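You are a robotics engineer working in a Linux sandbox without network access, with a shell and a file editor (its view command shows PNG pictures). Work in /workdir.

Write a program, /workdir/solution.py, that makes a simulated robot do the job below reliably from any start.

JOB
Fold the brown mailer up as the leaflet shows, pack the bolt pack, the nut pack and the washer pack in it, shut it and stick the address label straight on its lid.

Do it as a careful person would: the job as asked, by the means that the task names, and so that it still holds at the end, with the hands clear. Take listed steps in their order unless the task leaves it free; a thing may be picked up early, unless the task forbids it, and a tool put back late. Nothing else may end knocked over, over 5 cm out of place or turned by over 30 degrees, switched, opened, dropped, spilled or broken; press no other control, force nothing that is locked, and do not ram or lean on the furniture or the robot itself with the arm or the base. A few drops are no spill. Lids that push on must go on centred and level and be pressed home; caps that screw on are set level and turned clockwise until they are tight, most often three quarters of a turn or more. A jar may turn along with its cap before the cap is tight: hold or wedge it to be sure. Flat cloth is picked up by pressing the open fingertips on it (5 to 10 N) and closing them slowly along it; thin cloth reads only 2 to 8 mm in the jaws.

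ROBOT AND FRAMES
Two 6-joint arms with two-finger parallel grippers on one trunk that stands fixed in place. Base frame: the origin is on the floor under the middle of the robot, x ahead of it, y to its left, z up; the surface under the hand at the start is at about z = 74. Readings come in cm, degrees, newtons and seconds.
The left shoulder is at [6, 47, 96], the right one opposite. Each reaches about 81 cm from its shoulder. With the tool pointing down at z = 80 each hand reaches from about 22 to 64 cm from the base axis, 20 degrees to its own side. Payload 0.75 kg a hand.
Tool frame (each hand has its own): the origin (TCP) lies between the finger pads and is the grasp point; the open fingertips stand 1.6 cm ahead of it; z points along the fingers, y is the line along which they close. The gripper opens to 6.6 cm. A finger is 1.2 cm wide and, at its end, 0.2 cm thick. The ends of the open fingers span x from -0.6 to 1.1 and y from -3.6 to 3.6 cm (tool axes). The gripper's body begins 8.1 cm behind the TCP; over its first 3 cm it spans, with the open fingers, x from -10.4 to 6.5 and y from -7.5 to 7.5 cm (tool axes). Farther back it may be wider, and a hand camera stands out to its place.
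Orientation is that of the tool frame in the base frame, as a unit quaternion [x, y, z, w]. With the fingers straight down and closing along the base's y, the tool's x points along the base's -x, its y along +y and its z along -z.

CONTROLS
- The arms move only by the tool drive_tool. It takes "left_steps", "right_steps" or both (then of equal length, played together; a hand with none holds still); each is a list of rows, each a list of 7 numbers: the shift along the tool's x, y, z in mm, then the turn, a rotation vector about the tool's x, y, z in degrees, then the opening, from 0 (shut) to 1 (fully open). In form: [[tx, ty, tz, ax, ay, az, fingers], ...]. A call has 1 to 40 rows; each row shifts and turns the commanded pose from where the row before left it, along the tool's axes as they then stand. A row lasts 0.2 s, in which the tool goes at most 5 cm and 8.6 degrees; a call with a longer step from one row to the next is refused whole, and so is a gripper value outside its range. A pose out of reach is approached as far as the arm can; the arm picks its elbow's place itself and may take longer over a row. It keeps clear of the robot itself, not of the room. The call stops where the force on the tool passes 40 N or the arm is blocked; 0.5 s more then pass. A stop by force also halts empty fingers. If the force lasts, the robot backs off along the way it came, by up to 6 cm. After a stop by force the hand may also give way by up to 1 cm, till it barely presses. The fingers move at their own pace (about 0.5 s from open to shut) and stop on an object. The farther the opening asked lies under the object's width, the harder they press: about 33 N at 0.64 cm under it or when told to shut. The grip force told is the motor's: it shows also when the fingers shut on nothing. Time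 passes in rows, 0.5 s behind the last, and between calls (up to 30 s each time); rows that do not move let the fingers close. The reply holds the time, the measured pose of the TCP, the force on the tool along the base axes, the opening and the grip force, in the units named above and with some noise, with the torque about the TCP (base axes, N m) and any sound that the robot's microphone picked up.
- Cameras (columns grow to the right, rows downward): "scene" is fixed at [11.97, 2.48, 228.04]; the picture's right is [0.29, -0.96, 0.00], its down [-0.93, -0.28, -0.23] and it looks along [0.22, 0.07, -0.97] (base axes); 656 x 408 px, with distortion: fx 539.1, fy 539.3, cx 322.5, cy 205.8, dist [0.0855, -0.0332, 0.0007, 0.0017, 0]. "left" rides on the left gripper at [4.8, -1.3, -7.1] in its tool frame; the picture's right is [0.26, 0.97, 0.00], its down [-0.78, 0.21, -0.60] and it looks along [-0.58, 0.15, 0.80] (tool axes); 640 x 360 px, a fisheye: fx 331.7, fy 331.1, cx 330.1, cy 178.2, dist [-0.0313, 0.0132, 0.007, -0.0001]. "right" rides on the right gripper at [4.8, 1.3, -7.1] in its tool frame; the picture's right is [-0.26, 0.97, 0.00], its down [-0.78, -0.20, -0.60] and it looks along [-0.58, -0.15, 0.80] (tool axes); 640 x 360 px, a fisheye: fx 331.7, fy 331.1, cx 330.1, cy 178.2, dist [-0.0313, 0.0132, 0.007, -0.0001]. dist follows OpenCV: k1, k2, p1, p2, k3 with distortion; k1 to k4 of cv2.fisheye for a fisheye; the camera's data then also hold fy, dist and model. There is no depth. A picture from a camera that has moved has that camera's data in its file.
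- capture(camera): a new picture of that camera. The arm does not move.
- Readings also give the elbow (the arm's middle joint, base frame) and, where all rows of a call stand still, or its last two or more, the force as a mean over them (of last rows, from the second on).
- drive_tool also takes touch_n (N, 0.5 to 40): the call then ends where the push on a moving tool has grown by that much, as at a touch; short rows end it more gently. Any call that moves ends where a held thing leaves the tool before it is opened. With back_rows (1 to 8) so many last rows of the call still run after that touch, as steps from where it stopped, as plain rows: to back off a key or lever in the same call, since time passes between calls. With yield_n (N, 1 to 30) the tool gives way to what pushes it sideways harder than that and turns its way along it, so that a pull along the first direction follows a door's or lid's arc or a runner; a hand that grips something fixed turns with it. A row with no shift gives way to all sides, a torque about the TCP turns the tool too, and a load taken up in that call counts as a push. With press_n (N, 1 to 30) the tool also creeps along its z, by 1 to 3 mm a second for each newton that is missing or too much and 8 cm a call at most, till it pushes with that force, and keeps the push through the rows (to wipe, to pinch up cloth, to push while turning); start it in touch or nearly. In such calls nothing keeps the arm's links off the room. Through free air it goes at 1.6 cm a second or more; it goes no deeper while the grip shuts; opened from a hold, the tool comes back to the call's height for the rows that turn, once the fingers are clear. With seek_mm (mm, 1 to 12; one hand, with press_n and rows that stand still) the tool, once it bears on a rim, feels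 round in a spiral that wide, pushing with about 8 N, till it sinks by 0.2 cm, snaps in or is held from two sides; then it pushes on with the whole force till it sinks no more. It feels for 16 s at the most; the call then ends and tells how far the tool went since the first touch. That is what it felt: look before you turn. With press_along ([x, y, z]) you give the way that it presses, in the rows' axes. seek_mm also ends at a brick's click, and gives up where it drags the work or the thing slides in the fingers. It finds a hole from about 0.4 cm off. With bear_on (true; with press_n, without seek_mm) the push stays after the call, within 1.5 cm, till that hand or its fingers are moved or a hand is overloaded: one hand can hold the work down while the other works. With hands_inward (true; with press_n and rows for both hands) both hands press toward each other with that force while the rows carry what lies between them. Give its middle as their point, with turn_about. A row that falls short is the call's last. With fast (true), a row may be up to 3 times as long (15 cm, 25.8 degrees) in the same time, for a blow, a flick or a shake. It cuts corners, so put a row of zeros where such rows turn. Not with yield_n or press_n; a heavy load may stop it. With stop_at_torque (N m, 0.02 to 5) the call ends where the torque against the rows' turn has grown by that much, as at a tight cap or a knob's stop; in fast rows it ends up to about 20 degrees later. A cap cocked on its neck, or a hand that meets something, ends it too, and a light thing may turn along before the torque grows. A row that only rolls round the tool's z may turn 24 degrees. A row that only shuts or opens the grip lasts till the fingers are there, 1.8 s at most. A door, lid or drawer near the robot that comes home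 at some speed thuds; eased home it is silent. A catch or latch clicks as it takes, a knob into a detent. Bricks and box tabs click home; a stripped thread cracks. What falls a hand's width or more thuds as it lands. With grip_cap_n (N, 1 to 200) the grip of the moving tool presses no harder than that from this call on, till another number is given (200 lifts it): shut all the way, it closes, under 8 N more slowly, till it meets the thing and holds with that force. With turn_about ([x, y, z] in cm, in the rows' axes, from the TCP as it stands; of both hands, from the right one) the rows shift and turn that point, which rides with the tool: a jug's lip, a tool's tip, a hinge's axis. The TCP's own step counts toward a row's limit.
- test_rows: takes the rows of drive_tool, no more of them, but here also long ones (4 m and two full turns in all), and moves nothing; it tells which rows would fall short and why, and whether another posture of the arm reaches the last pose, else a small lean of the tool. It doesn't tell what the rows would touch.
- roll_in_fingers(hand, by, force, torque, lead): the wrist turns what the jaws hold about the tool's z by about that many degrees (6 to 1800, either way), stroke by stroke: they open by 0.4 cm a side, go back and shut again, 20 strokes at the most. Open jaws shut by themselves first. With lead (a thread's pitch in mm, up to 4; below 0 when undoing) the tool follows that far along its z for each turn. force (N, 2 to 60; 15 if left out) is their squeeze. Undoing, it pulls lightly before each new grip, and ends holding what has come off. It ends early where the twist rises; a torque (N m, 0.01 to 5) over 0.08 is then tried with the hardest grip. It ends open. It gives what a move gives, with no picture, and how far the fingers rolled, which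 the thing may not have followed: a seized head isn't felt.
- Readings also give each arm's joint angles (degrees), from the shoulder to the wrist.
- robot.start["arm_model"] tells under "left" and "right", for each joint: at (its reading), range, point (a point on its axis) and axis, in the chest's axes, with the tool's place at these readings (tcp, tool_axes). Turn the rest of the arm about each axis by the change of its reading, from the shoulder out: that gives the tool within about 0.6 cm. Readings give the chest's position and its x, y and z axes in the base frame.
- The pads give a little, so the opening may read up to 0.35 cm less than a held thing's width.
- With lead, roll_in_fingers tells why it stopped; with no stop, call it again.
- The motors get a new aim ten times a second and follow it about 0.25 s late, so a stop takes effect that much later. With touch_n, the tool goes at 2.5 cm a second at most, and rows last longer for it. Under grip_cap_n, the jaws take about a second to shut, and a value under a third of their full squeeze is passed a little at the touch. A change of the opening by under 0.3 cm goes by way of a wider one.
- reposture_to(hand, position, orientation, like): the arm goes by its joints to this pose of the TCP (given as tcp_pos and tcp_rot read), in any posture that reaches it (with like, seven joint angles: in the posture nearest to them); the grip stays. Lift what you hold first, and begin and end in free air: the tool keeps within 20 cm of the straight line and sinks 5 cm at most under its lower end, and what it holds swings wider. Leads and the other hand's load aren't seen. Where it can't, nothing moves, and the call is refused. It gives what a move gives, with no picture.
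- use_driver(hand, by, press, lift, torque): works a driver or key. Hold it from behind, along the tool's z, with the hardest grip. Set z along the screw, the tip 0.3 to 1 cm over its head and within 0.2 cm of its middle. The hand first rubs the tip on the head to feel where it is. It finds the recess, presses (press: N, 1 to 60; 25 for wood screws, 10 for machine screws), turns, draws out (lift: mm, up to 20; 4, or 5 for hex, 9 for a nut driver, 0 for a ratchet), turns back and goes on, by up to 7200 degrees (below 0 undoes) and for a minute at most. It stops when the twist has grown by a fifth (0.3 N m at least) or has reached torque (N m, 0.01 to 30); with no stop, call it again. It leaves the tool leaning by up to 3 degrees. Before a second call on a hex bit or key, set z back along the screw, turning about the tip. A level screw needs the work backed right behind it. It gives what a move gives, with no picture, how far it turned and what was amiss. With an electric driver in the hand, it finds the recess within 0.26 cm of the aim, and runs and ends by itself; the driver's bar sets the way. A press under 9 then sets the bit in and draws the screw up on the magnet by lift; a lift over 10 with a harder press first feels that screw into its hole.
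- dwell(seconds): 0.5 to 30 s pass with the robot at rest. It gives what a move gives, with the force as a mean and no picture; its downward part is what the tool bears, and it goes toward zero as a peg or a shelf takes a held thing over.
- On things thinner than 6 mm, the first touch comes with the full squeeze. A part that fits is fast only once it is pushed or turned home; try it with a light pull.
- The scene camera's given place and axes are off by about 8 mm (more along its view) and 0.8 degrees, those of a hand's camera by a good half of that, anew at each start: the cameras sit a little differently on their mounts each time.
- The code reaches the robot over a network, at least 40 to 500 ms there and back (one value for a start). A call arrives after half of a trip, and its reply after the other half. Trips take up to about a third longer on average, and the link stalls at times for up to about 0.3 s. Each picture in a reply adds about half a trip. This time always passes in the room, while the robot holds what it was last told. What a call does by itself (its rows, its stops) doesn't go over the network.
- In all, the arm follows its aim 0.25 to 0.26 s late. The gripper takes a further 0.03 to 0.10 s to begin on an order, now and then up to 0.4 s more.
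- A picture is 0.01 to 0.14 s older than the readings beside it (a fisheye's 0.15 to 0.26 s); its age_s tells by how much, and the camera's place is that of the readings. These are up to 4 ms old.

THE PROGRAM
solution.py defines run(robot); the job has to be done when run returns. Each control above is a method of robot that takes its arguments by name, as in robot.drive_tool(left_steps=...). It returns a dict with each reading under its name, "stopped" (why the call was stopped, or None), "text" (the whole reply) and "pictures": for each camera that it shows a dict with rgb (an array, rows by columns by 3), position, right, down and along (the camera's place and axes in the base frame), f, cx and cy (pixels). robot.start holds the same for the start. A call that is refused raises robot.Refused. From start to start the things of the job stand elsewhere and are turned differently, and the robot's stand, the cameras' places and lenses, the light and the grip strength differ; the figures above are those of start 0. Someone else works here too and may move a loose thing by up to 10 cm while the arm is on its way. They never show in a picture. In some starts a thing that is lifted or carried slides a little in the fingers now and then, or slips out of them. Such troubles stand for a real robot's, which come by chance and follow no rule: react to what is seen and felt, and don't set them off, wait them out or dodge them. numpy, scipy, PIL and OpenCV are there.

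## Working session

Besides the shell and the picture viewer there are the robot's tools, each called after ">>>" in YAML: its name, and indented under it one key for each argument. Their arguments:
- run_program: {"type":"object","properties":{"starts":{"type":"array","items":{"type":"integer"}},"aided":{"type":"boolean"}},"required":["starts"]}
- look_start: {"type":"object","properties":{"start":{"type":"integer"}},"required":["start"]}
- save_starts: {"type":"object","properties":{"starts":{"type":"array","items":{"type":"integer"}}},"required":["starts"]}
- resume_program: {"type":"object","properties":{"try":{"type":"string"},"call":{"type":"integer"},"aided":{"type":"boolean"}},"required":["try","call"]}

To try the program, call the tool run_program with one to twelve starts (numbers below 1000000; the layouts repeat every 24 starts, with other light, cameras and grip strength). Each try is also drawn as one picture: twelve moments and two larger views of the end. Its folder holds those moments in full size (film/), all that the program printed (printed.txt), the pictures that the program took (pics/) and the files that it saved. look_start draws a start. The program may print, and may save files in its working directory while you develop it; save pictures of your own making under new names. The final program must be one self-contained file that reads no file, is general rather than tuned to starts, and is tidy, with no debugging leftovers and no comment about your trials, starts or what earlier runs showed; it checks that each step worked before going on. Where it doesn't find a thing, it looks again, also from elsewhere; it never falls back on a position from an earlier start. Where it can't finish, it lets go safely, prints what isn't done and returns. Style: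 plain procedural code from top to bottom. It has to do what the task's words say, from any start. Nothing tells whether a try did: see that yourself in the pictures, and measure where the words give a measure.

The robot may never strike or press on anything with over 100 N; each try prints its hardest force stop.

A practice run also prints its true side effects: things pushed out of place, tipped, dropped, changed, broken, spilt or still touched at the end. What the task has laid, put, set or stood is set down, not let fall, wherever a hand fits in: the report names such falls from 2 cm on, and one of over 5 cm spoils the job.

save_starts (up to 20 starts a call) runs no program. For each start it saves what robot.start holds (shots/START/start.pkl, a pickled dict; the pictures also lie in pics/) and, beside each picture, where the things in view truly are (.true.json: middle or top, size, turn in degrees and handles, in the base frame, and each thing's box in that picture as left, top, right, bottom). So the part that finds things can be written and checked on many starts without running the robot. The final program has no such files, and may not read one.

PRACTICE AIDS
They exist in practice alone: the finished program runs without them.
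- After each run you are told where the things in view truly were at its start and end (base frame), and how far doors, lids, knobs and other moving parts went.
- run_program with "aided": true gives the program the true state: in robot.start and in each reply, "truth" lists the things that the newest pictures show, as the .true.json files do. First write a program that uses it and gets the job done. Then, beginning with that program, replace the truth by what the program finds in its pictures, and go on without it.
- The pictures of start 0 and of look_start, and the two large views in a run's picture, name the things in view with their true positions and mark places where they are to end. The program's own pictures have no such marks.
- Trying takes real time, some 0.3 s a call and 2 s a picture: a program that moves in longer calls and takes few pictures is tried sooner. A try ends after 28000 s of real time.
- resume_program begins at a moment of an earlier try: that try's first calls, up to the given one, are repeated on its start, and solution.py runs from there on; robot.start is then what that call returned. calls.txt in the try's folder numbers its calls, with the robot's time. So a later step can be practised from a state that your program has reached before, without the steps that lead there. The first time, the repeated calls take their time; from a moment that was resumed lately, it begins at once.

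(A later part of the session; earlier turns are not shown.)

```bash
cd /workdir && cat src/30_blank.py src/40_model.py src/45_track.py
```

```text
# ---------------------------------------------------------------- the flat blank

CARD = 0.3
HALF_OUTLINE = [
    (0, -9.13), (0.5, -9.26), (0.87, -9.63), (1.02, -10.15), (8.25, -10.15), (8.25, -9.97), (10.5, -9.8), (12.92, -8.4),
    (12.92, -5.9), (12.55, -5.45), (12.55, -5.32), (13.58, -5.32), (13.58, -4.92), (19.05, -4.62), (19.05, -1.0),
    (19.32, -0.85), (19.32, 0.85), (19.05, 1.0), (19.05, 4.62), (13.58, 4.92), (13.58, 5.32), (12.55, 5.32),
    (12.55, 5.45), (12.92, 5.9), (12.92, 8.4), (10.5, 9.8), (8.25, 9.97), (8.25, 10.15), (7.6, 10.25), (8.2, 10.45),
    (8.9, 10.87), (9.7, 11.6), (10.6, 12.9), (11.25, 14.0), (11.6, 14.85), (11.6, 18.13), (7.5, 19.47), (7.5, 20.15),
    (7.07, 20.15), (7.07, 22.7), (6.85, 23.4), (6.4, 24.0), (5.8, 24.37), (5.1, 24.5), (0, 24.5)]
OUTLINE = np.array(HALF_OUTLINE + [(-x, y) for x, y in HALF_OUTLINE[-2:0:-1]])


def outline_distances():
    """Signed distance from the blank's outline and its two slots, on a grid of 20 cells a cm."""
    inside = np.zeros((1400, 1400), np.uint8)
    slot = np.array([(7.72, -1.05), (8.1, -1.05), (8.1, 1.05), (7.72, 1.05)])
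    for shape, value in ((OUTLINE, 1), (slot, 0), (-slot, 0)):
        cv2.fillPoly(inside, [np.round((shape + [35, 28]) * 320).astype(np.int32)], value, cv2.LINE_8, 4)
    return np.where(inside > 0, 1.0 - distance_transform_edt(inside), distance_transform_edt(1 - inside)) / 20


OUTLINE_DISTANCES = outline_distances()
MOUNT_SPREAD = [0.45, 0.45, 0.9, 0.45, 0.45, 0.45]
FINGER_OUTLINE = np.array([(-0.82, 3.43, 0.2), (-0.28, 3.3, 1.7), (0.72, 3.33, 1.7), (0.99, 4.0, 0.2)])


def card_and_mat(picture):
    """Masks of the brown card and of the green mat, and the picture smoothed."""
    smooth = cv2.GaussianBlur(picture['rgb'].astype(np.float32), (0, 0), 0.8)
    r, g, b = np.moveaxis(smooth, 2, 0)
    total = r + g + b + 1
    card = ((r - g) / total > 0.035) & ((g - b) / total > 0.025) & (total > 150)
    mat = ((g - r) / total > 0.04) & (g > b) & (total > 100)
    return card, mat, smooth


def blank_only(picture, card, place):
    """Those patches of the card mask that lie mostly on a blank near this place."""
    count, patches = cv2.connectedComponents(cv2.erode(card.astype(np.uint8), np.ones((3, 3), np.uint8)))
    y, x = np.nonzero(patches[::4, ::4])
    if not len(x):
        return card
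    misses = outline_misses(camera_pose(picture), to_rays(picture, 4 * np.c_[x, y]), place, world['table'])
    which = patches[4 * y, 4 * x]
    size = np.bincount(which, minlength=count)
    keep = (np.bincount(which, misses < 1.0, minlength=count) > 0.6 * size) & (size > 0.15 * size.max())
    return cv2.dilate(keep[patches].astype(np.uint8), np.ones((3, 3), np.uint8)) > 0


def card_edge_rays(picture, place, most=500):
    """Rays through the pixels where the blank borders on the mat."""
    card, mat, smooth = card_and_mat(picture)
    card = blank_only(picture, card, place)
    redness = smooth[..., 0] - smooth[..., 1]
    gx, gy = cv2.Sobel(redness, cv2.CV_32F, 1, 0) / 8, cv2.Sobel(redness, cv2.CV_32F, 0, 1) / 8
    slope = np.hypot(gx, gy)
    y, x = np.nonzero(slope > 3)
    peak = slope[y, x]
    nx, ny = gx[y, x] / peak, gy[y, x] / peak
    before, after = (map_coordinates(slope, [y + s * ny, x + s * nx], order=1) for s in (-1, 1))
    good = (peak >= before) & (peak > after)
    for s, mask in ((3, card), (-3, mat)):
        good &= map_coordinates(mask.astype(np.uint8), [y + s * ny, x + s * nx], order=0) > 0
    shift = 0.5 * (before - after) / np.minimum(before - 2 * peak + after, -1e-6)
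    pixels = np.c_[x + shift * nx, y + shift * ny][good]
    if not len(pixels):
        return np.zeros((0, 3))
    return to_rays(picture, pixels[::1 + len(pixels) // most])


def outline_misses(pose, rays, place, table):
    """How far from the outline of a blank at place (x, y, yaw) each ray passes."""
    turn = spin(place[2] * EZ)
    misses = []
    for height in (table, table + CARD):
        local = (on_plane(pose, rays, height) - [place[0], place[1], 0]) @ turn
        misses.append(map_coordinates(OUTLINE_DISTANCES, [(local[:, 1] + 28) * 20, (local[:, 0] + 35) * 20],
                                      order=1, mode='nearest'))
    return np.minimum(*misses)


def from_above(picture, image, corner, size, cell, height):
    """An image of the picture's size as seen from above: rows run along the base's y, columns along its x."""
    x, y = np.meshgrid(corner[0] + cell * np.arange(size[0]), corner[1] + cell * np.arange(size[1]))
    pixels = project(picture, np.stack([x, y, np.full(x.shape, height)], axis=-1)).astype(np.float32)
    return cv2.remap(image, pixels[..., 0], pixels[..., 1], cv2.INTER_LINEAR)


def search_blank(picture, yaws, near=None):
    """The place (x, y, yaw) at which the blank's shape best covers the card in the picture, and the area that fits."""
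    card, mat, _ = card_and_mat(picture)
    corner, size, cell, half = np.array([-12.0, -62.0]), (210, 240), 0.5, 58
    if near is not None:
        card, corner, size = blank_only(picture, card, near), near[:2] - cell * (half + 14), (2 * half + 29, 2 * half + 29)
    votes = from_above(picture, card.astype(np.float32) - 1.5 * mat, corner, size, cell, world['table'] + CARD)
    best = (0.0, None)
    for yaw in yaws:
        shape = np.zeros((2 * half + 1, 2 * half + 1), np.uint8)
        cv2.fillPoly(shape, [np.round((OUTLINE @ spin(yaw * EZ)[:2, :2].T / cell + half) * 16).astype(np.int32)], 1, cv2.LINE_8, 4)
        rim = cv2.dilate(shape, np.ones((7, 7), np.uint8)) - shape
        score = cv2.matchTemplate(votes.astype(np.float32), shape.astype(np.float32) - 0.6 * rim.astype(np.float32), cv2.TM_CCORR)
        _, top, _, where = cv2.minMaxLoc(score)
        if top * cell ** 2 > best[0]:
            best = (top * cell ** 2, np.r_[corner + cell * (np.array(where) + half), yaw])
    return best[1], best[0]


def camera_over_blank(picture, rays, near):
    """The camera's pose in the mailer's frame that explains the edges, and which of them lie near the outline."""
    place = search_blank(picture, near[2] + np.arange(-12, 13, 4), near)[0] if len(rays) > 60 else None
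    if place is None:
        return None, np.zeros(len(rays), bool)
    p, R = camera_pose(picture)
    target = on_plane((p, R), rays, world['table']).mean(axis=0)

    def pose(x):
        return target + spin(x[3:]) @ (p - target) + x[:3], spin(x[3:]) @ R

    def misses(x):
        return outline_misses(pose(x), rays, place, world['table'])

    x = robust_fit(misses, np.zeros(6), [1, 1, 1, 4, 4, 4], [1, 1, 0.6, 0.6, 0.4, 0.3, 0.2, 0.1, 0.1, 0.07], weight=0.1)
    back = spin(-place[2] * EZ)
    return (back @ (pose(x)[0] - [place[0], place[1], 0]), back @ pose(x)[1]), np.abs(misses(x)) < 0.3


def finger_pixels(picture, points, mount):
    """Pixels of points, given in the tool's frame, in a picture of that hand's camera."""
    p, R = chain(picture['camera'], picture['q'])[2:]
    eye, axes = camera_pose(picture, np.zeros(6), mount)
    return to_pixels(picture, (np.asarray(points) @ R.T + p - eye) @ axes)


def find_fingertips(pictures):
    """The middles of one hand's open fingertips in the tool's frame, and the pixels at which its camera shows them."""
    light = np.mean([cv2.GaussianBlur(np.minimum(picture['rgb'].mean(axis=2), 120).astype(np.float32), (0, 0), 1.0)
                     for picture in pictures], axis=0)
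    slopes = cv2.Sobel(light, cv2.CV_32F, 1, 0), cv2.Sobel(light, cv2.CV_32F, 0, 1)
    tips, mount = np.array([fingertip(-FULL_GAP / 2), fingertip(FULL_GAP / 2)]), np.zeros(6)
    for widest in (70, 40, 20):
        pixels = finger_pixels(pictures[0], tips, mount)
        for side, pixel in zip((-1, 1), pixels):
            corners = finger_pixels(pictures[0], FINGER_OUTLINE * [1, side, 1], mount)
            line = np.concatenate([np.linspace(a, b, 14)[2:-2] for a, b in zip(corners, corners[1:])])
            along = np.repeat(np.diff(corners, axis=0), 10, axis=0)
            out = np.c_[along[:, 1], -along[:, 0]] / np.linalg.norm(along, axis=1, keepdims=True)
            out *= np.sign(out[15] @ (line[15] - corners.mean(axis=0)))
            best = np.zeros(2)
            for reach, step in ((widest, 1.0), (1.5, 0.2)):
                grid = np.arange(-reach, reach + 0.01, step)
                shifts = best + np.stack(np.meshgrid(grid, grid), axis=-1).reshape(-1, 2)
                spots = line + shifts[:, None]
                score = sum(map_coordinates(slopes[k], [spots[..., 1], spots[..., 0]], order=1) * out[:, k] for k in (0, 1))
                best = shifts[np.argmax(np.sqrt(np.maximum(score, 0)).sum(axis=1))]
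            pixel += best
        mount = robust_fit(lambda x: (finger_pixels(pictures[0], tips, x) - pixels).ravel(), mount, MOUNT_SPREAD, [30, 10, 3], np.zeros(6))
    return tips, pixels, mount


def calibrate(pictures, place):
    """Fit the joints' offsets, the hand cameras' mounts and the blank's place to pictures of the flat blank.

    Returns the place and, for each picture, the share of its edges that fit."""
    rays = [card_edge_rays(picture, place, 300) for picture in pictures]
    seen = [camera_over_blank(picture, r, place) for picture, r in zip(pictures, rays)]
    used = [k for k, (_, near) in enumerate(seen) if near.sum() > max(80, 0.55 * len(near))]
    rays = [r[near] for r, (_, near) in zip(rays, seen)]
    if not used:
        return place, np.zeros(len(pictures))
    spread = np.r_[np.tile([2, 0.6, 0.6, 4, 2, 4] + MOUNT_SPREAD, 2), 50, 50, 50, 0.03]

    def pose(x, k):
        first = 12 * HANDS.index(pictures[k]['camera'])
        return camera_pose(pictures[k], x[first:first + 6], x[first + 6:first + 12])

    def pose_misses(x, k):
        (p, R), (seen_p, seen_R), turn = pose(x, k), seen[k][0], spin((place[2] + x[26]) * EZ)
        return np.r_[p - turn @ seen_p - [place[0] + x[24], place[1] + x[25], x[27]], 0.3 * spin_of(R @ (turn @ seen_R).T)]

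    def edge_misses(x, k):
        return outline_misses(pose(x, k), rays[k], place + x[24:27], world['table'] + x[27])

    def tip_misses(x):
        return np.concatenate([(finger_pixels(first, tips, x[12 * k + 6:12 * k + 12]) - pixels).ravel() / 30
                               for k, (first, tips, pixels, _) in enumerate(fingertips)])

    own = [[picture for picture in pictures if picture['camera'] == hand] for hand in HANDS]
    fingertips = [(some[0], *find_fingertips(some)) for some in own]
    x = np.r_[np.zeros(6), fingertips[0][3], np.zeros(6), fingertips[1][3], np.zeros(4)]
    x = robust_fit(lambda x: np.concatenate([pose_misses(x, k) for k in used] + [tip_misses(x)] * 6), x, spread,
                   [2, 0.6, 0.3, 0.15], centre=np.zeros(28))
    x = robust_fit(lambda x: np.concatenate([edge_misses(x, k) for k in used] + [tip_misses(x)] * 100), x, spread,
                   [0.15, 0.1, 0.07], centre=np.zeros(28), weight=0.03)
    shares = np.array([np.mean(np.abs(edge_misses(x, k)) < 0.15) if k in used else 0.0 for k in range(len(pictures))])
    for k, hand in enumerate(HANDS):
        arm = arms[hand]
        arm['aim'] = arm['aim'] + x[12 * k:12 * k + 6] - arm['offsets']
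        arm.update(offsets=x[12 * k:12 * k + 6], mount=x[12 * k + 6:12 * k + 12])
    world['table'] += x[27]
    return place + x[24:27], shares


# ---------------------------------------------------------------- the mailer as hinged panels

def panel_table():
    """Each panel: its parent, a point on its crease, the crease's axis and its corners in the flat blank."""
    def both(half):
        return half + [(-x, y) for x, y in half[::-1]]

    table = {'floor': (None, (0, 0), (0, 0), both([(8.58, -5.15), (8.58, 5.15)])),
             'front': ('floor', (0, -5.15), (-1, 0), both([(8.25, -10.15), (8.25, -5.15)])),
             'back': ('floor', (0, 5.15), (1, 0), both([(8.25, 5.15), (8.25, 10.15)])),
             'lid': ('back', (0, 10.15), (1, 0), both([(7.5, 10.15), (7.5, 20.15)])),
             'flap': ('lid', (0, 20.15), (1, 0), both([(7.07, 20.15), (7.07, 22.7), (6.85, 23.4), (6.4, 24.0), (5.8, 24.37), (5.1, 24.5)]))}
    ear = [(8.25, 5.45), (12.55, 5.45), (12.92, 5.9), (12.92, 8.4), (10.5, 9.8), (8.25, 9.97)]
    wing = [(7.47, 10.25), (8.2, 10.45), (8.9, 10.87), (9.7, 11.6), (10.6, 12.9), (11.25, 14.0), (11.6, 14.85), (11.6, 18.13), (7.47, 19.47)]
    for side, s in (('left', -1), ('right', 1)):
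        for name, parent, crease, corners in (
                (' front ear', 'front', 8.24, [(x, -y) for x, y in ear]), (' back ear', 'back', 8.24, ear), (' wing', 'lid', 7.47, wing),
                (' outer', 'floor', 8.58, [(8.58, -5.32), (13.58, -5.32), (13.58, 5.32), (8.58, 5.32)]),
                (' top', side + ' outer', 13.58, [(13.58, -4.92), (14.26, -4.92), (14.26, 4.92), (13.58, 4.92)]),
                (' inner', side + ' top', 14.26, [(14.26, -4.88), (19.05, -4.62), (19.05, 4.62), (14.26, 4.88)])):
            table[side + name] = (parent, (s * crease, 0), (0, -s), [(s * x, y) for x, y in corners])
    panels = {}
    for name, (parent, point, axis, corners) in table.items():
        corners = np.array(corners, float)
        along = np.roll(corners, -1, axis=0) - corners
        out = np.c_[along[:, 1], -along[:, 0]] / np.linalg.norm(along, axis=1, keepdims=True)
        out *= np.sign(out[0] @ (corners[0] - corners.mean(axis=0)))
        panels[name] = dict(parent=parent, point=np.r_[point, CARD / 2], axis=np.r_[axis, 0.0], corners=corners, out=out,
                            reach=np.sum(out * corners, axis=1))
    return panels


PANELS = panel_table()
CREASES = list(PANELS)[1:]


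def folded(angles):
    """For each panel, the turn and shift from the flat blank to the mailer's frame."""
    frames = {'floor': (np.eye(3), np.zeros(3))}
    for name in CREASES:
        panel = PANELS[name]
        R, p = frames[panel['parent']]
        turn = spin(angles[name] * panel['axis'])
        frames[name] = (R @ turn, p + R @ (panel['point'] - turn @ panel['point']))
    return frames


def on_panel(name, point, **changes):
    """Where a point of the flat blank lies in the mailer's frame, with some creases at other angles."""
    R, p = folded({**world['angles'], **changes})[name]
    return R @ np.asarray(point, float) + p


def mailer_pose(place=None):
    place = world['place'] if place is None else place
    return spin(place[2] * EZ), np.array([place[0], place[1], world['table']])


def panel_distances(points, angles=None):
    """How far each point of the base frame lies from each panel."""
    R, p = mailer_pose()
    points = (points - p) @ R
    distances = {}
    for name, (R, p) in folded(angles or world['angles']).items():
        flat = (points - p) @ R
        beside = np.maximum(np.max(flat[:, :2] @ PANELS[name]['out'].T - PANELS[name]['reach'], axis=1), 0)
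        distances[name] = np.hypot(beside, flat[:, 2] - CARD / 2) - CARD / 2
    return distances


# ---------------------------------------------------------------- room for the arms

FINGER_BALLS = np.array([(x, (inner + outer) / 2, z, (outer - inner) / 2) for z, low, high, inner, outer in (
    (1.5, -0.15, 0.6, 0.0, 0.3), (0.9, -0.3, 0.6, 0.05, 0.55), (0.1, -0.45, 0.6, 0.1, 0.85), (-0.9, -0.7, 0.65, 0.2, 1.3),
    (-2.1, -0.95, 0.7, 0.3, 1.75), (-3.7, -1.4, 0.8, 0.45, 2.3), (-5.3, -1.65, 1.45, 0.6, 2.5), (-6.8, -0.9, 0.9, 0.6, 2.5))
    for x in (low, (low + high) / 2, high)])
BODY_BALLS = np.array([(x, y, -8.7, 1.4) for x in (-0.7, 0.7) for y in np.linspace(-6.1, 6.1, 8)]
                      + [(x, y, -10.7, 2.5) for x in (-1.4, 0.3) for y in (-1.2, 1.2)]
                      + [(-5.5, 0, -11.5, 2.5), (-8.1, 0, -11.5, 2.5), (0, 0, -15, 3.8), (0, 0, -18, 4), (0, 0, -21, 4)])
TIP_BALLS = np.r_[0:12, len(FINGER_BALLS):len(FINGER_BALLS) + 12]


def arm_balls(hand, q, gap):
    """Balls that fill the fingers, the gripper and the forearm: their middles and radii."""
    points, _, p, R = chain(hand, q)
    finger = FINGER_BALLS + [0, gap / 2, 0, 0]
    balls = np.vstack([finger, finger * [1, -1, 1, 1], BODY_BALLS, [(5.2, 1.3 * SIGN[hand], -8.4, 1.7), (3.2, 0, -9.5, 1.5)]])
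    forearm = np.linspace(points[4], points[2], 8)[1:]
    return np.vstack([balls[:, :3] @ R.T + p, forearm]), np.r_[balls[:, 3], np.full(len(forearm), 3.8)]


def obstacle_distances(points):
    return {name: np.linalg.norm(np.maximum(np.abs((points - middle) @ axes) - half, 0), axis=1)
            for name, (middle, axes, half) in world['obstacles'].items()}


def clear_of_obstacles(hand, q, gap):
    centres, radii = arm_balls(hand, q, gap)
    return all(np.min(values - radii) > (2.7 if name == 'trunk' else 0.3) for name, values in obstacle_distances(centres).items())


def arms_apart(left, right):
    (a, a_radii), (b, b_radii) = arm_balls('left', left, 0.0), arm_balls('right', right, 0.0)
    return np.min(np.linalg.norm(a[:, None] - b, axis=2) - a_radii[:, None] - b_radii)


def room(hand, q, gap, tips=True, angles=None):
    """The least distance of an arm from the things round it, and which thing that is."""
    centres, radii = arm_balls(hand, q, gap)
    other_centres, other_radii = arm_balls(OTHER[hand], arms[OTHER[hand]]['aim'], arms[OTHER[hand]]['opening'] * FULL_GAP)
    distances = {} if world['place'] is None else panel_distances(centres, angles)
    distances['table'] = centres[:, 2] - world['table']
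    distances.update(obstacle_distances(centres))
    if not tips:
        for values in distances.values():
            values[TIP_BALLS] = 99
    distances['other arm'] = np.min(np.linalg.norm(centres[:, None] - other_centres, axis=2) - other_radii, axis=1)
    return min((np.min(values - radii), name) for name, values in distances.items())


# ---------------------------------------------------------------- seeing the mailer

def rim_table(spacing=0.8):
    """Points round every panel of the flat blank: the panel's number, the point and the way out of the panel."""
    rows = []
    for number, panel in enumerate(PANELS.values()):
        for first, last, out in zip(panel['corners'], np.roll(panel['corners'], -1, axis=0), panel['out']):
            count = max(1, round(np.linalg.norm(last - first) / spacing))
            rows += [(number, *(first + (k + 0.5) / count * (last - first)), CARD / 2, *out, 0) for k in range(count)]
    rows = np.array(rows)
    return rows[:, 0].astype(int), rows[:, 1:4], rows[:, 4:]


RIM_PANELS, RIM_POINTS, RIM_OUT = rim_table()
FIRST_CREASE = 6                # a state holds x, y and yaw, a lift and two tilts, and then the creases' angles


def state_of(place, angles):
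    return np.r_[place, 0, 0, 0, [angles[name] for name in CREASES]]


def panel_poses(state):
    """The turns and shifts that take the flat blank's panels to the base frame."""
    frames = folded(dict(zip(CREASES, state[FIRST_CREASE:]))).values()
    turn = spin(state[2] * EZ) @ spin([state[4], state[5], 0])
    return turn @ np.array([R for R, _ in frames]), np.array([p for _, p in frames]) @ turn.T + [*state[:2], world['table'] + state[3]]


def placed(poses, panels, points):
    return np.einsum('nij,nj->ni', poses[0][panels], points) + poses[1][panels]


def card_depths(poses, eye, rays, margin):
    """How far each ray runs before it meets card."""
    depths = np.full(len(rays), 999.0)
    for R, p, panel in zip(*poses, PANELS.values()):
        start, along = (eye - p) @ R, rays @ R
        depth = (CARD / 2 - start[2]) / (along[:, 2] + 1e-9)
        inside = np.max((start[:2] + depth[:, None] * along[:, :2]) @ panel['out'].T - panel['reach'], axis=1) < margin
        depths = np.where(inside & (depth > 0), np.minimum(depths, depth), depths)
    return depths


def as_view(picture):
    """A picture with its camera's pose and the maps in which card is looked for."""
    r, g, b = np.moveaxis(cv2.GaussianBlur(picture['rgb'].astype(np.float32), (0, 0), 0.8), 2, 0)
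    total = r + g + b + 20
    red, yellow = (r - g) / total, (g - b) / total
    card = (red > 0.033) & (yellow > 0.02) & (yellow < 0.17) & (total > 75)
    mat = (red < -0.04) & (yellow > 0) & (total > 90)
    pale = ~card & ~mat & (total > 430)
    eye, axes = camera_pose(picture)
    return dict(picture, eye=eye, axes=axes, red=red, light=np.log(total), card=card.astype(np.float32),
                robot=cv2.erode((~card & ~mat & ~pale).astype(np.float32), np.ones((3, 3), np.uint8)),
                votes=(card - 1.5 * mat - 1.0 * pale).astype(np.float32))


def pixels_in(view, points):
    return to_pixels(view, (points - view['eye']) @ view['axes'])


def sample(image, pixels):
    pixels = np.asarray(pixels, np.float32).reshape(len(pixels), -1, 2)
    return cv2.remap(image, pixels[..., 0], pixels[..., 1], cv2.INTER_LINEAR)


def contour(view, poses):
    """The points of the panels' rims at which the view should show card end, and how they lie in it."""
    turns = poses[0][RIM_PANELS]
    out, normal = np.einsum('nij,nj->ni', turns, RIM_OUT), turns[:, :, 2]
    along = np.cross(normal, out)
    points = placed(poses, RIM_PANELS, RIM_POINTS)
    across = np.cross(along, points - view['eye'])
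    across *= (np.sign(np.sum(across * out, axis=1)) / np.linalg.norm(across, axis=1))[:, None]
    face = CARD / 2 * np.sign(np.sum(across * normal, axis=1))[:, None]
    points = points + face * normal
    depth = np.linalg.norm(points - view['eye'], axis=1)
    rays = (points - view['eye']) / depth[:, None]
    hidden = card_depths(poses, view['eye'], rays, 0.1) < depth - 0.6
    beyond = card_depths(poses, view['eye'], rays + 0.25 * across / depth[:, None], 0.1)
    pixels, ahead, aside = (pixels_in(view, points + step) for step in (0, 0.1 * along, 0.1 * across))
    length = np.linalg.norm(ahead - pixels, axis=1) + 1e-6
    normals = (ahead - pixels)[:, ::-1] * [1, -1] / length[:, None]
    normals *= np.sign(np.sum(normals * (aside - pixels), axis=1))[:, None]
    keep = ~hidden & (beyond > depth + 0.9) & np.all((pixels > 4) & (pixels < np.array(view['card'].shape[::-1]) - 5), axis=1)
    return dict(panels=RIM_PANELS[keep], points=(RIM_POINTS + face * EZ)[keep], pixels=pixels[keep], normals=normals[keep],
                length=8 * length[keep], on_card=beyond[keep] < 999)


def edges_near(view, rim, reach):
    """For each point of a contour: how far out the best edge within reach lies, how clear it is, and whether the robot hides the spot."""
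    steps = np.arange(-reach - 3, reach + 4)
    spots = rim['pixels'][:, None] + steps[:, None] * rim['normals'][:, None]
    red, light, card, robot = (sample(view[name], spots) for name in ('red', 'light', 'card', 'robot'))
    redder, lighter = ((line[:, :-4] + line[:, 1:-3] - line[:, 3:-1] - line[:, 4:]) / 2 for line in (red, light))
    strength = np.where(rim['on_card'][:, None], np.abs(lighter) / 0.4, redder / 0.12 + np.maximum(-lighter, 0) * (red[:, 4:] > -0.03))
    strength = np.maximum(strength, 0) * card[:, :-4] * (1 - robot[:, 4:])
    best = 1 + np.argmax((np.tanh(strength) * (1 - 0.4 * (steps[2:-2] / (reach + 1)) ** 2))[:, 1:-1], axis=1)
    before, peak, after = (strength[np.arange(len(best)), best + k] for k in (-1, 0, 1))
    fine = np.clip(0.5 * (before - after) / np.minimum(before - 2 * peak + after, -1e-3), -0.7, 0.7)
    return steps[2:-2][best] + fine, np.tanh(peak), robot[:, reach:reach + 7].max(axis=1) > 0.5


def agreement(views, state):
    """How well a state explains the views, and the share of its visible outline that lies on an edge."""
    poses, score, found, due = panel_poses(state), 0.0, 0.0, 1e-6
    for view in views:
        shape = np.zeros(view['votes'].shape, np.uint8)
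        pixels = np.round(pixels_in(view, placed(poses, RIM_PANELS, RIM_POINTS))).astype(np.int32)
        for number in range(len(PANELS)):
            cv2.fillPoly(shape, [pixels[RIM_PANELS == number]], 1)
        score += cv2.mean(view['votes'], shape)[0] * cv2.countNonZero(shape) / 8
        rim = contour(view, poses)
        if len(rim['panels']):
            _, strength, hidden = edges_near(view, rim, 2)
            score += np.sum((strength - 0.3) * rim['length'] * ~hidden)
            outline = rim['length'] * ~hidden * ~rim['on_card']
            found, due = found + outline @ (strength > 0.4), due + outline.sum()
    return score, found / max(due, 200)


def refine(views, state, centre, spread, reaches=(14, 8, 5, 3)):
    """Draw the state's contours onto the edges near them."""
    for reach in reaches:
        poses, matches = panel_poses(state), []
        for view in views:
            rim = contour(view, poses)
            if len(rim['panels']):
                offsets, strength, hidden = edges_near(view, rim, reach)
                weight = 0.01 * rim['length'] * strength ** 2 * (strength > 0.3) * ~hidden * np.where(rim['on_card'], 0.4, 1.0)
                matches.append((view, rim, offsets, weight))

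        def misses(x):
            poses = panel_poses(x)
            return np.concatenate([np.sum((pixels_in(view, placed(poses, rim['panels'], rim['points'])) - rim['pixels']) * rim['normals'], axis=1) - offsets
                                   for view, rim, offsets, _ in matches])

        if matches:
            state = robust_fit(misses, state, spread, [0.5 + 0.2 * reach], centre, np.concatenate([match[3] for match in matches]))
    return state


def search_place(view, state):
    """The few places within a hand's reach of this state at which its shape best covers card in the view."""
    poses = panel_poses(state)
    middles = np.array([np.r_[panel['corners'].mean(axis=0), CARD / 2] for panel in PANELS.values()])[RIM_PANELS]
    inner = placed(poses, RIM_PANELS, RIM_POINTS + 0.25 * (middles - RIM_POINTS))[::4]
    outer = placed(poses, RIM_PANELS, RIM_POINTS + 1.5 * RIM_OUT)
    rays = (outer - view['eye']) / np.linalg.norm(outer - view['eye'], axis=1, keepdims=True)
    outer = outer[card_depths(poses, view['eye'], rays, 0.8) == 999][::2]
    points = np.vstack([inner, outer]) - [*state[:2], 0]
    weights = np.r_[np.full(len(inner), 1 / len(inner)), np.full(len(outer), -0.6 / max(1, len(outer)))]
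    shifts = np.array([(x, y, 0) for x in np.arange(-13, 13.1, 1.3) for y in np.arange(-13, 13.1, 1.3)]) + [*state[:2], 0]
    votes, rated = cv2.blur(view['votes'], (7, 7)), []
    for turn in np.arange(-48, 49, 8):
        scores = sample(votes, pixels_in(view, shifts[:, None] + points @ spin(turn * EZ).T)) @ weights
        rated.append((scores.max(), np.r_[shifts[np.argmax(scores), :2], state[2] + turn, state[3:]]))
    return [found for _, found in sorted(rated, key=lambda pair: -pair[0])[:3]]


def crease_spreads(angles, worked):
    return [15.0 if name in worked else 1.2 if abs(angles[name]) < 8 else 3.0 for name in CREASES]


def track(pictures, worked=(), guesses=()):
    """The state that best explains the pictures, and how much of its outline they bear out.

    The creases that were worked on are tried at all angles; the guesses are other sets of angles to start from."""
    views, angles = [as_view(picture) for picture in pictures], world['angles']
    known = state_of(world['place'], {name: angle if abs(angle) >= 8 or name in worked else 0.0 for name, angle in angles.items()})
    spread = np.r_[2.0, 2.0, 8.0, 0.12, 0.5, 0.5, crease_spreads(angles, worked)]

    def best_of(starts):
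        fits = [refine(views, start, start, spread) for start in starts]
        return max(((*agreement(views, fit), fit) for fit in fits), key=lambda rated: rated[0])

    def with_angles(state, changes):
        return state_of(state[:3], {**dict(zip(CREASES, known[FIRST_CREASE:])), **changes})

    best = best_of([known] + [with_angles(known, guess) for guess in guesses])
    if best[1] < 0.75:
        starts = [with_angles(place, guess) for place in search_place(views[0], known) for guess in ({}, *guesses)]
        best = max(best, best_of(starts), key=lambda rated: rated[0])
    for name in worked:
        index, tries = FIRST_CREASE + CREASES.index(name), []
        for angle in np.arange(-4, 130, 4):
            tries.append(best[2].copy())
            tries[-1][index] = angle
        other = max(tries, key=lambda state: agreement(views, state)[0])
        if abs(other[index] - best[2][index]) > 4:
            other = best_of([with_angles(other, {crease: other[FIRST_CREASE + CREASES.index(crease)] for crease in worked})])
            best = other if other[0] > best[0] + 10 else best
    return best[2], best[1]
```

```bash
cd /workdir && cat src/50_travel.py src/55_blank.py
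```

```text
# ---------------------------------------------------------------- travel through free air

NO_PUSH = np.zeros(3)


def postures(hand, p, R):
    """All sets of joint angles, elbow up, that give this pose."""
    wrist = p - 20 * R[:, 2]
    out = wrist - arms[hand]['points'][0]
    q = np.array([SIGN[hand] * np.degrees(np.arctan2(out[1], out[0])), 20.0, 90.0, 0, 0, 0])
    for _ in range(8):
        points, axes, _, straight = chain(hand, q)
        J = np.cross(axes[:3], points[4] - points[:3]).T
        q[:3] += np.clip(np.degrees(np.linalg.solve(J.T @ J + np.eye(3), J.T @ (wrist - points[4]))), -25, 25)
    basis = frame(np.cross(axes[3], axes[4]), axes[4])
    turn = basis.T @ R @ straight.T @ basis
    roll, bend = np.degrees(np.arctan2(turn[1, 0], -turn[2, 0])), np.degrees(np.arccos(np.clip(turn[0, 0], -1, 1)))
    twist = np.degrees(np.arctan2(turn[0, 1], turn[0, 2])) * np.sign(axes[5] @ axes[3])
    found = [solve(hand, p, R, np.r_[q[:3], wrap(roll + flip), sign * bend, wrap(twist + flip)]) for flip, sign in ((0, 1), (180, -1))]
    return [q for q in found if q is not None]


def home(hand):
    return np.array([25.0, -5, 95, 0, 85, 0]) + arms[hand]['offsets']


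def swing_room(hand, first, last, gap):
    """The least room along a swing of the joints, less at its ends than is asked in its middle."""
    travel = np.abs(last - first) @ [1.0, 1.0, 0.9, 0.5, 0.5, 0.25]
    shares = np.linspace(0, 1, int(travel / 2.5) + 3)[1:-1]
    least = 99
    for k in shares[np.argsort(np.abs(shares - 0.5))]:
        least = min(least, room(hand, first + k * (last - first), gap)[0] + max(0.0, 1.7 - 0.15 * travel * min(k, 1 - k)))
        if least < 0:
            break
    return least


def way_to(hand, goal, gap):
    """Postures through which the arm swings to the goal with room to spare."""
    start = arms[hand]['aim']
    up, back = np.array([0, -16, 4, 0, 0, 0]), np.array([-18, -22, 14, 0, 0, 0])
    ways = [[], [(start + goal) / 2 + up], [start + up, goal + up], [start + back, goal + back], [start + up, goal + back],
            [start + back, goal + up], [start + 2 * up, goal + 2 * up], [start + up, home(hand), goal + up],
            [start + back, home(hand), goal + back]]
    dice = np.random.default_rng(0)
    ways += [[end + dice.normal(size=6) * [12, 8, 10, 12, 12, 12] + up for end in (start, goal)] for _ in range(25)]
    for way in ways:
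        if all(swing_room(hand, a, b, gap) > 2.0 for a, b in zip([start] + way, way + [goal])):
            return way + [goal]
    return None


def swing_to(hand, goal, gap=None):
    """Swing the arm to these joint angles, round whatever is in the way. Returns whether there was a way."""
    let_wall_go(hand)
    gap = arms[hand]['opening'] * FULL_GAP if gap is None else gap
    way = way_to(hand, goal, max(gap, arms[hand]['opening'] * FULL_GAP))
    if way is None:
        return False
    if abs(gap - arms[hand]['opening'] * FULL_GAP) > 0.01:
        play({hand: [(arms[hand]['aim'], gap / FULL_GAP, NO_PUSH)]})
    for q in way:
        reposture(hand, q)
    return True


def fit_postures(hand, poses):
    """The postures at the first pose from which the hand can follow the other poses, the best first."""
    rated = []
    for q in postures(hand, *poses[0][:2]):
        try:
            first = (q, (poses[0][2] or 0.0) / FULL_GAP, NO_PUSH)
            route = [first] + plan(hand, poses[1:], 15, 40, start=first)
        except Setback:
            continue
        if all(clear_of_obstacles(hand, step, opening * FULL_GAP) for step, opening, _ in route):
            bend = min(abs(step[4]) for step, _, _ in route)
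            rated.append((np.abs(q - arms[hand]['aim']).max() + 0.5 * abs(q[3]) + 10 * max(0, 20 - bend), q))
    return [q for _, q in sorted(rated, key=lambda pair: pair[0])]


def approach(hand, poses):
    """Travel to the first of these poses, in a posture from which the others can be reached."""
    for q in fit_postures(hand, poses):
        if swing_to(hand, q, poses[0][2]):
            return
    raise Setback('the %s hand finds no way to %s' % (hand, np.round(poses[0][0], 1)))


def go_home(hand):
    if not swing_to(hand, home(hand)):
        raise Setback('the %s arm finds no way back' % hand)


def look_from(hand, eye, target):
    """A picture of the target taken from this spot, or from one nearer to the arm's shoulder."""
    s, shoulder = SIGN[hand], arms[hand]['points'][0]
    mount = frame([-0.58, -0.15 * s, 0.8], [-0.78, -0.2 * s, -0.6])
    for nearer in (0, 6, 12):
        spot = eye + nearer * unit((shoulder - eye) * [1, 1, 0]) + 0.4 * nearer * EZ
        rolls = [frame(target - spot, EX + 0.1 * EY) @ spin(roll * EZ) @ mount.T for roll in range(0, 360, 45)]
        choices = [q for R in rolls for q in postures(hand, spot - R @ [4.8, 1.3 * s, -7.1], R)]
        for q in sorted(choices, key=lambda q: np.abs(q - arms[hand]['aim']) @ [1, 1, 1, 0.7, 0.7, 0.5] + 0.3 * abs(q[3])):
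            if room(hand, q, FULL_GAP)[0] > 2.0 and clear_of_obstacles(hand, q, FULL_GAP) and swing_to(hand, q, FULL_GAP):
                return look(hand)
    raise Setback('the %s camera cannot get a view of %s' % (hand, np.round(target)))


def in_base(point):
    """A point of the mailer's frame in the base frame."""
    axes, origin = mailer_pose()
    return origin + axes @ np.asarray(point, float)


def at(R, point, where, gap=None, push=NO_PUSH, place=None):
    """The pose in which a point of the tool lies at `where`; the axes, place and push are in the mailer's frame."""
    turn, origin = mailer_pose(place)
    return origin + turn @ (np.asarray(where, float) - R @ point), turn @ R, gap, turn @ np.asarray(push, float)


def where_is(hand, point):
    """Where a point of the tool is, in the mailer's frame."""
    (p, R), (turn, origin) = tool_pose(hand), mailer_pose()
    return (p + R @ point - origin) @ turn


def fingertip(y=0.0):
    return np.array([TIP_X, y, TIP])


def backed(pose, by, gap=None):
    """The pose drawn back along the fingers."""
    return pose[0] - by * pose[1][:, 2], pose[1], pose[2] if gap is None else gap, NO_PUSH


def raised(pose, by, gap=None):
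    return pose[0] + by * EZ, pose[1], pose[2] if gap is None else gap, NO_PUSH


def pointing(hand, azimuth, elevation, roll):
    """Tool axes in the mailer's frame. The hand comes in from its own side, `azimuth` round toward the front and
    `elevation` above the table. At roll 0 its camera is on top; at roll 90 it is on the side of the lid."""
    z = -np.array([SIGN[hand] * cosd(azimuth) * cosd(elevation), -sind(azimuth) * cosd(elevation), sind(elevation)])
    level = np.array([-sind(azimuth) * SIGN[hand], -cosd(azimuth), 0]) * SIGN[hand]
    return frame(z, -level) @ spin(SIGN[hand] * roll * EZ)


def lowest_tip(R, gap):
    """The corner of the fingertips that touches the table first."""
    corners = np.array([(x, s * (gap / 2 + 0.1), TIP) for x in (-0.28, 0.72) for s in (-1, 1)])
    heights = corners @ R[2]
    return corners[heights < heights.min() + 0.08].mean(axis=0)




# ---------------------------------------------------------------- taking stock of the table

def calibration_views(hand, centre):
    """Postures that show the blank to the hand's camera from several sides."""
    s, views = SIGN[hand], []
    out = unit((centre - arms[hand]['points'][0]) * [1, 1, 0])
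    across = np.cross(EZ, out)
    for roll, tilt, side, distance in ((-20, 10, 0, 27), (40, 5, 22, 26), (95, 25, -10, 30), (115, 30, 5, 26), (30, 15, -28, 27)):
        for more, farther in ((0, 0), (0, 3), (-10, 2), (10, 5), (-10, 6), (-20, 3), (20, 9)):
            R = spin(-s * side * out) @ spin(-(tilt + more) * across) @ frame(-EZ, spin(s * (50 - roll) * EZ) @ across)
            p = centre - R @ ((distance + farther) * np.array([-0.58, -0.15 * s, 0.8]) + [4.8, 1.3 * s, -7.1])
            q = solve(hand, p, R, [50, 30, 80, 0, 60, 0])
            if q is not None and p[2] > world['table'] + 10 and clear_of_obstacles(hand, q, FULL_GAP):
                views.append(q)
                break
    return views


def leaflet_foot(pictures, near=None):
    """The point and the direction of the leaflet's lower edge, 1 cm above the table, from where white paper borders on the mat."""
    points = []
    for picture in pictures:
        _, mat, smooth = card_and_mat(picture)
        light = smooth.min(axis=2)
        white = (light > 1.3 * np.median(smooth[mat].max(axis=1))) & (light > 0.72 * smooth.max(axis=2))
        white = cv2.morphologyEx(white.astype(np.uint8), cv2.MORPH_OPEN, np.ones((2, 2), np.uint8))
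        y, x = np.nonzero((cv2.dilate(white, np.ones((3, 3), np.uint8)) > white) & (cv2.dilate(mat.astype(np.uint8), np.ones((5, 5), np.uint8)) > 0))
        if len(x):
            points.append(on_plane(camera_pose(picture), to_rays(picture, np.c_[x, y]), world['table'] + 1.0)[:, :2])
    points = np.unique(np.round(np.vstack(points + [np.zeros((0, 2))]) * 2), axis=0) / 2
    points = points[(np.abs(points[:, 1]) < 45) & (np.abs(points[:, 0] - (near[0][0] if near else 68)) < (8 if near else 22))]
    best = (16, None)
    for slant in np.arange(-16, 17, 1.0):
        along, across = (points @ spin(slant * EZ)[:2, :2]).T[::-1]
        for x in np.arange(46, 90, 0.5):
            covered = np.unique(np.round(along[np.abs(across - x) < 0.6]))
            score = len(covered) - 0.6 * max(0, x - 76) * 2
            if score > best[0]:
                best = (score, (spin(slant * EZ) @ [x, np.median(covered), 0] + world['table'] * EZ, slant))
    return best[1]


def mark_leaflet(foot):
    world['leaflet'] = foot
    axes = spin(foot[1] * EZ) @ spin(28 * EY)
    world['obstacles']['leaflet'] = (foot[0] + EZ + axes @ [5, 0, 15], axes, np.array([5, 27, 17]))


def mark_label(label):
    world['label'] = label
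    axes = spin(label[2] * EZ)
    world['obstacles']['feeder'] = (np.r_[label[:2], label[3] - 4] + axes @ [0, 4.6, 0], axes, np.array([6, 5.7, 3.7]))


def feeder_edge():
    """How far to the left the feeder reaches."""
    middle, axes, half = world['obstacles']['feeder']
    return middle[1] + np.abs(axes[1]) @ half


# ---------------------------------------------------------------- sliding the blank to where both hands can work on it

def outline_at(place):
    return OUTLINE @ spin(place[2] * EZ)[:2, :2].T + place[:2]


def kept_clear(place):
    """The place, shifted so that the flat blank touches neither the leaflet nor the feeder."""
    corners = outline_at(place)
    foot, slant = world['leaflet']
    ahead = np.array([cosd(slant), sind(slant)])
    return place - [max(0, np.max((corners - foot[:2]) @ ahead) + 1.2), min(0, corners[:, 1].min() - feeder_edge() - 1.5), 0]


def first_place():
    """Where the front and the back wall are raised: the nearer the leaflet, the more the blank is turned to keep the right wrist off the trunk."""
    for turn in np.arange(0, 36, 5.0):
        place = kept_clear(np.array([41.5 - 0.2 * turn, 0.3 - 0.08 * turn, turn - 90]))
        if place[0] > 41 - 0.27 * turn:
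            break
    return place


def tray_place(side):
    """Where this side of the tray is folded."""
    x = np.clip(world['leaflet'][0][0] - 15, 43.7, 44.5)
    return np.array([x, max(3.0, feeder_edge() + 29), -90.0] if side == 'right' else [45.0, -0.5, -90.0])


def lid_place():
    return np.array([42.5, max(2.0, feeder_edge() + 26), -90.0])


HANDHOLDS = [((-16.6, 0), (16.6, 0)), ((0, -7.4), (0, 22.2)), ((-10.4, -7.6), (9.4, 16)), ((10.4, -7.6), (-9.4, 16)), ((0, -2), (0, 21.5))]


def sliding_way(goal):
    """Places through which the blank turns about its middle and moves to the goal."""
    first, middle = world['place'], np.array([0, 4.0, 0])
    turn = wrap(goal[2] - first[2])
    ends = [place[:2] + (spin(place[2] * EZ) @ middle)[:2] for place in (first, goal)]
    way = [first]
    for k in np.linspace(0, 1, 3 + int(max(abs(turn) / 10, np.linalg.norm(ends[1] - ends[0]) / 3)))[1:]:
        yaw = first[2] + k * turn
        way.append(kept_clear(np.r_[ends[0] + min(1, k * max(1, abs(turn) / 50)) * (ends[1] - ends[0]) - (spin(yaw * EZ) @ middle)[:2], yaw]))
    return way


def stroke(hand, spot, way):
    """Poses and postures in which the shut fingertips press on a spot of the blank and follow it, as far as they can."""
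    tips = [mailer_pose(place)[1] + mailer_pose(place)[0] @ (*spot, CARD) for place in way]
    out = unit((tips[0] - arms[hand]['points'][0]) * [1, 1, 0])
    best = []
    for z in (-EZ, 0.3 * out - EZ, 0.6 * out - EZ, -0.2 * EX - EZ):
        R, steps = frame(z, np.cross(EZ, out)), []
        for tip, last in zip(tips, tips[:1] + tips):
            p = tip - R @ lowest_tip(R, 0.0)
            q = solve(hand, p, R, steps[-1][1] if steps else home(hand))
            if q is None or q[2] < 36 or q[4] < 12 or tip[0] < world['table edge'] + 1 or not clear_of_obstacles(hand, q, 0.0):
                break
            steps.append(((p, R, 0.0, 6 * (tip - last) / (np.linalg.norm(tip - last) + 0.2) - 8 * EZ), q))
        best = max(best, steps, key=len)
    return best


def slide_blank(goal):
    """Press both hands on the blank and take it as far toward the goal as one stroke can."""
    way, best = sliding_way(goal), []
    for pair in HANDHOLDS + [pair[::-1] for pair in HANDHOLDS]:
        steps = []
        for (left, left_q), (right, right_q) in zip(*(stroke(hand, spot, way) for hand, spot in zip(HANDS, pair))):
            if left[0][1] < right[0][1] + 6 or arms_apart(left_q, right_q) < 3:
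                break
            steps.append(dict(left=left, right=right))
        best = max(best, steps, key=len)
    if len(best) < 2:
        raise Setback('the hands cannot slide the blank')
    say('stroke', len(best), len(way), best[0]['left'][0], best[0]['right'][0])
    approach('left', [raised(best[0]['left'], 4)] + [step['left'] for step in best])
    line_up('right', [raised(best[0]['right'], 4)] + [step['right'] for step in best])
    together([{hand: raised(best[0][hand], 0.7) for hand in HANDS}, best[0]], 5)
    note('on', *HANDS)
    together(best[1:] + best[-1:], 8)
    note('slid', *HANDS)
    world['place'] = way[len(best) - 1]
    together([{hand: raised(best[-1][hand], height) for hand in HANDS} for height in (0.6, 6)], 7)
    go_home('right')
    inspect('left', loose=True)
```

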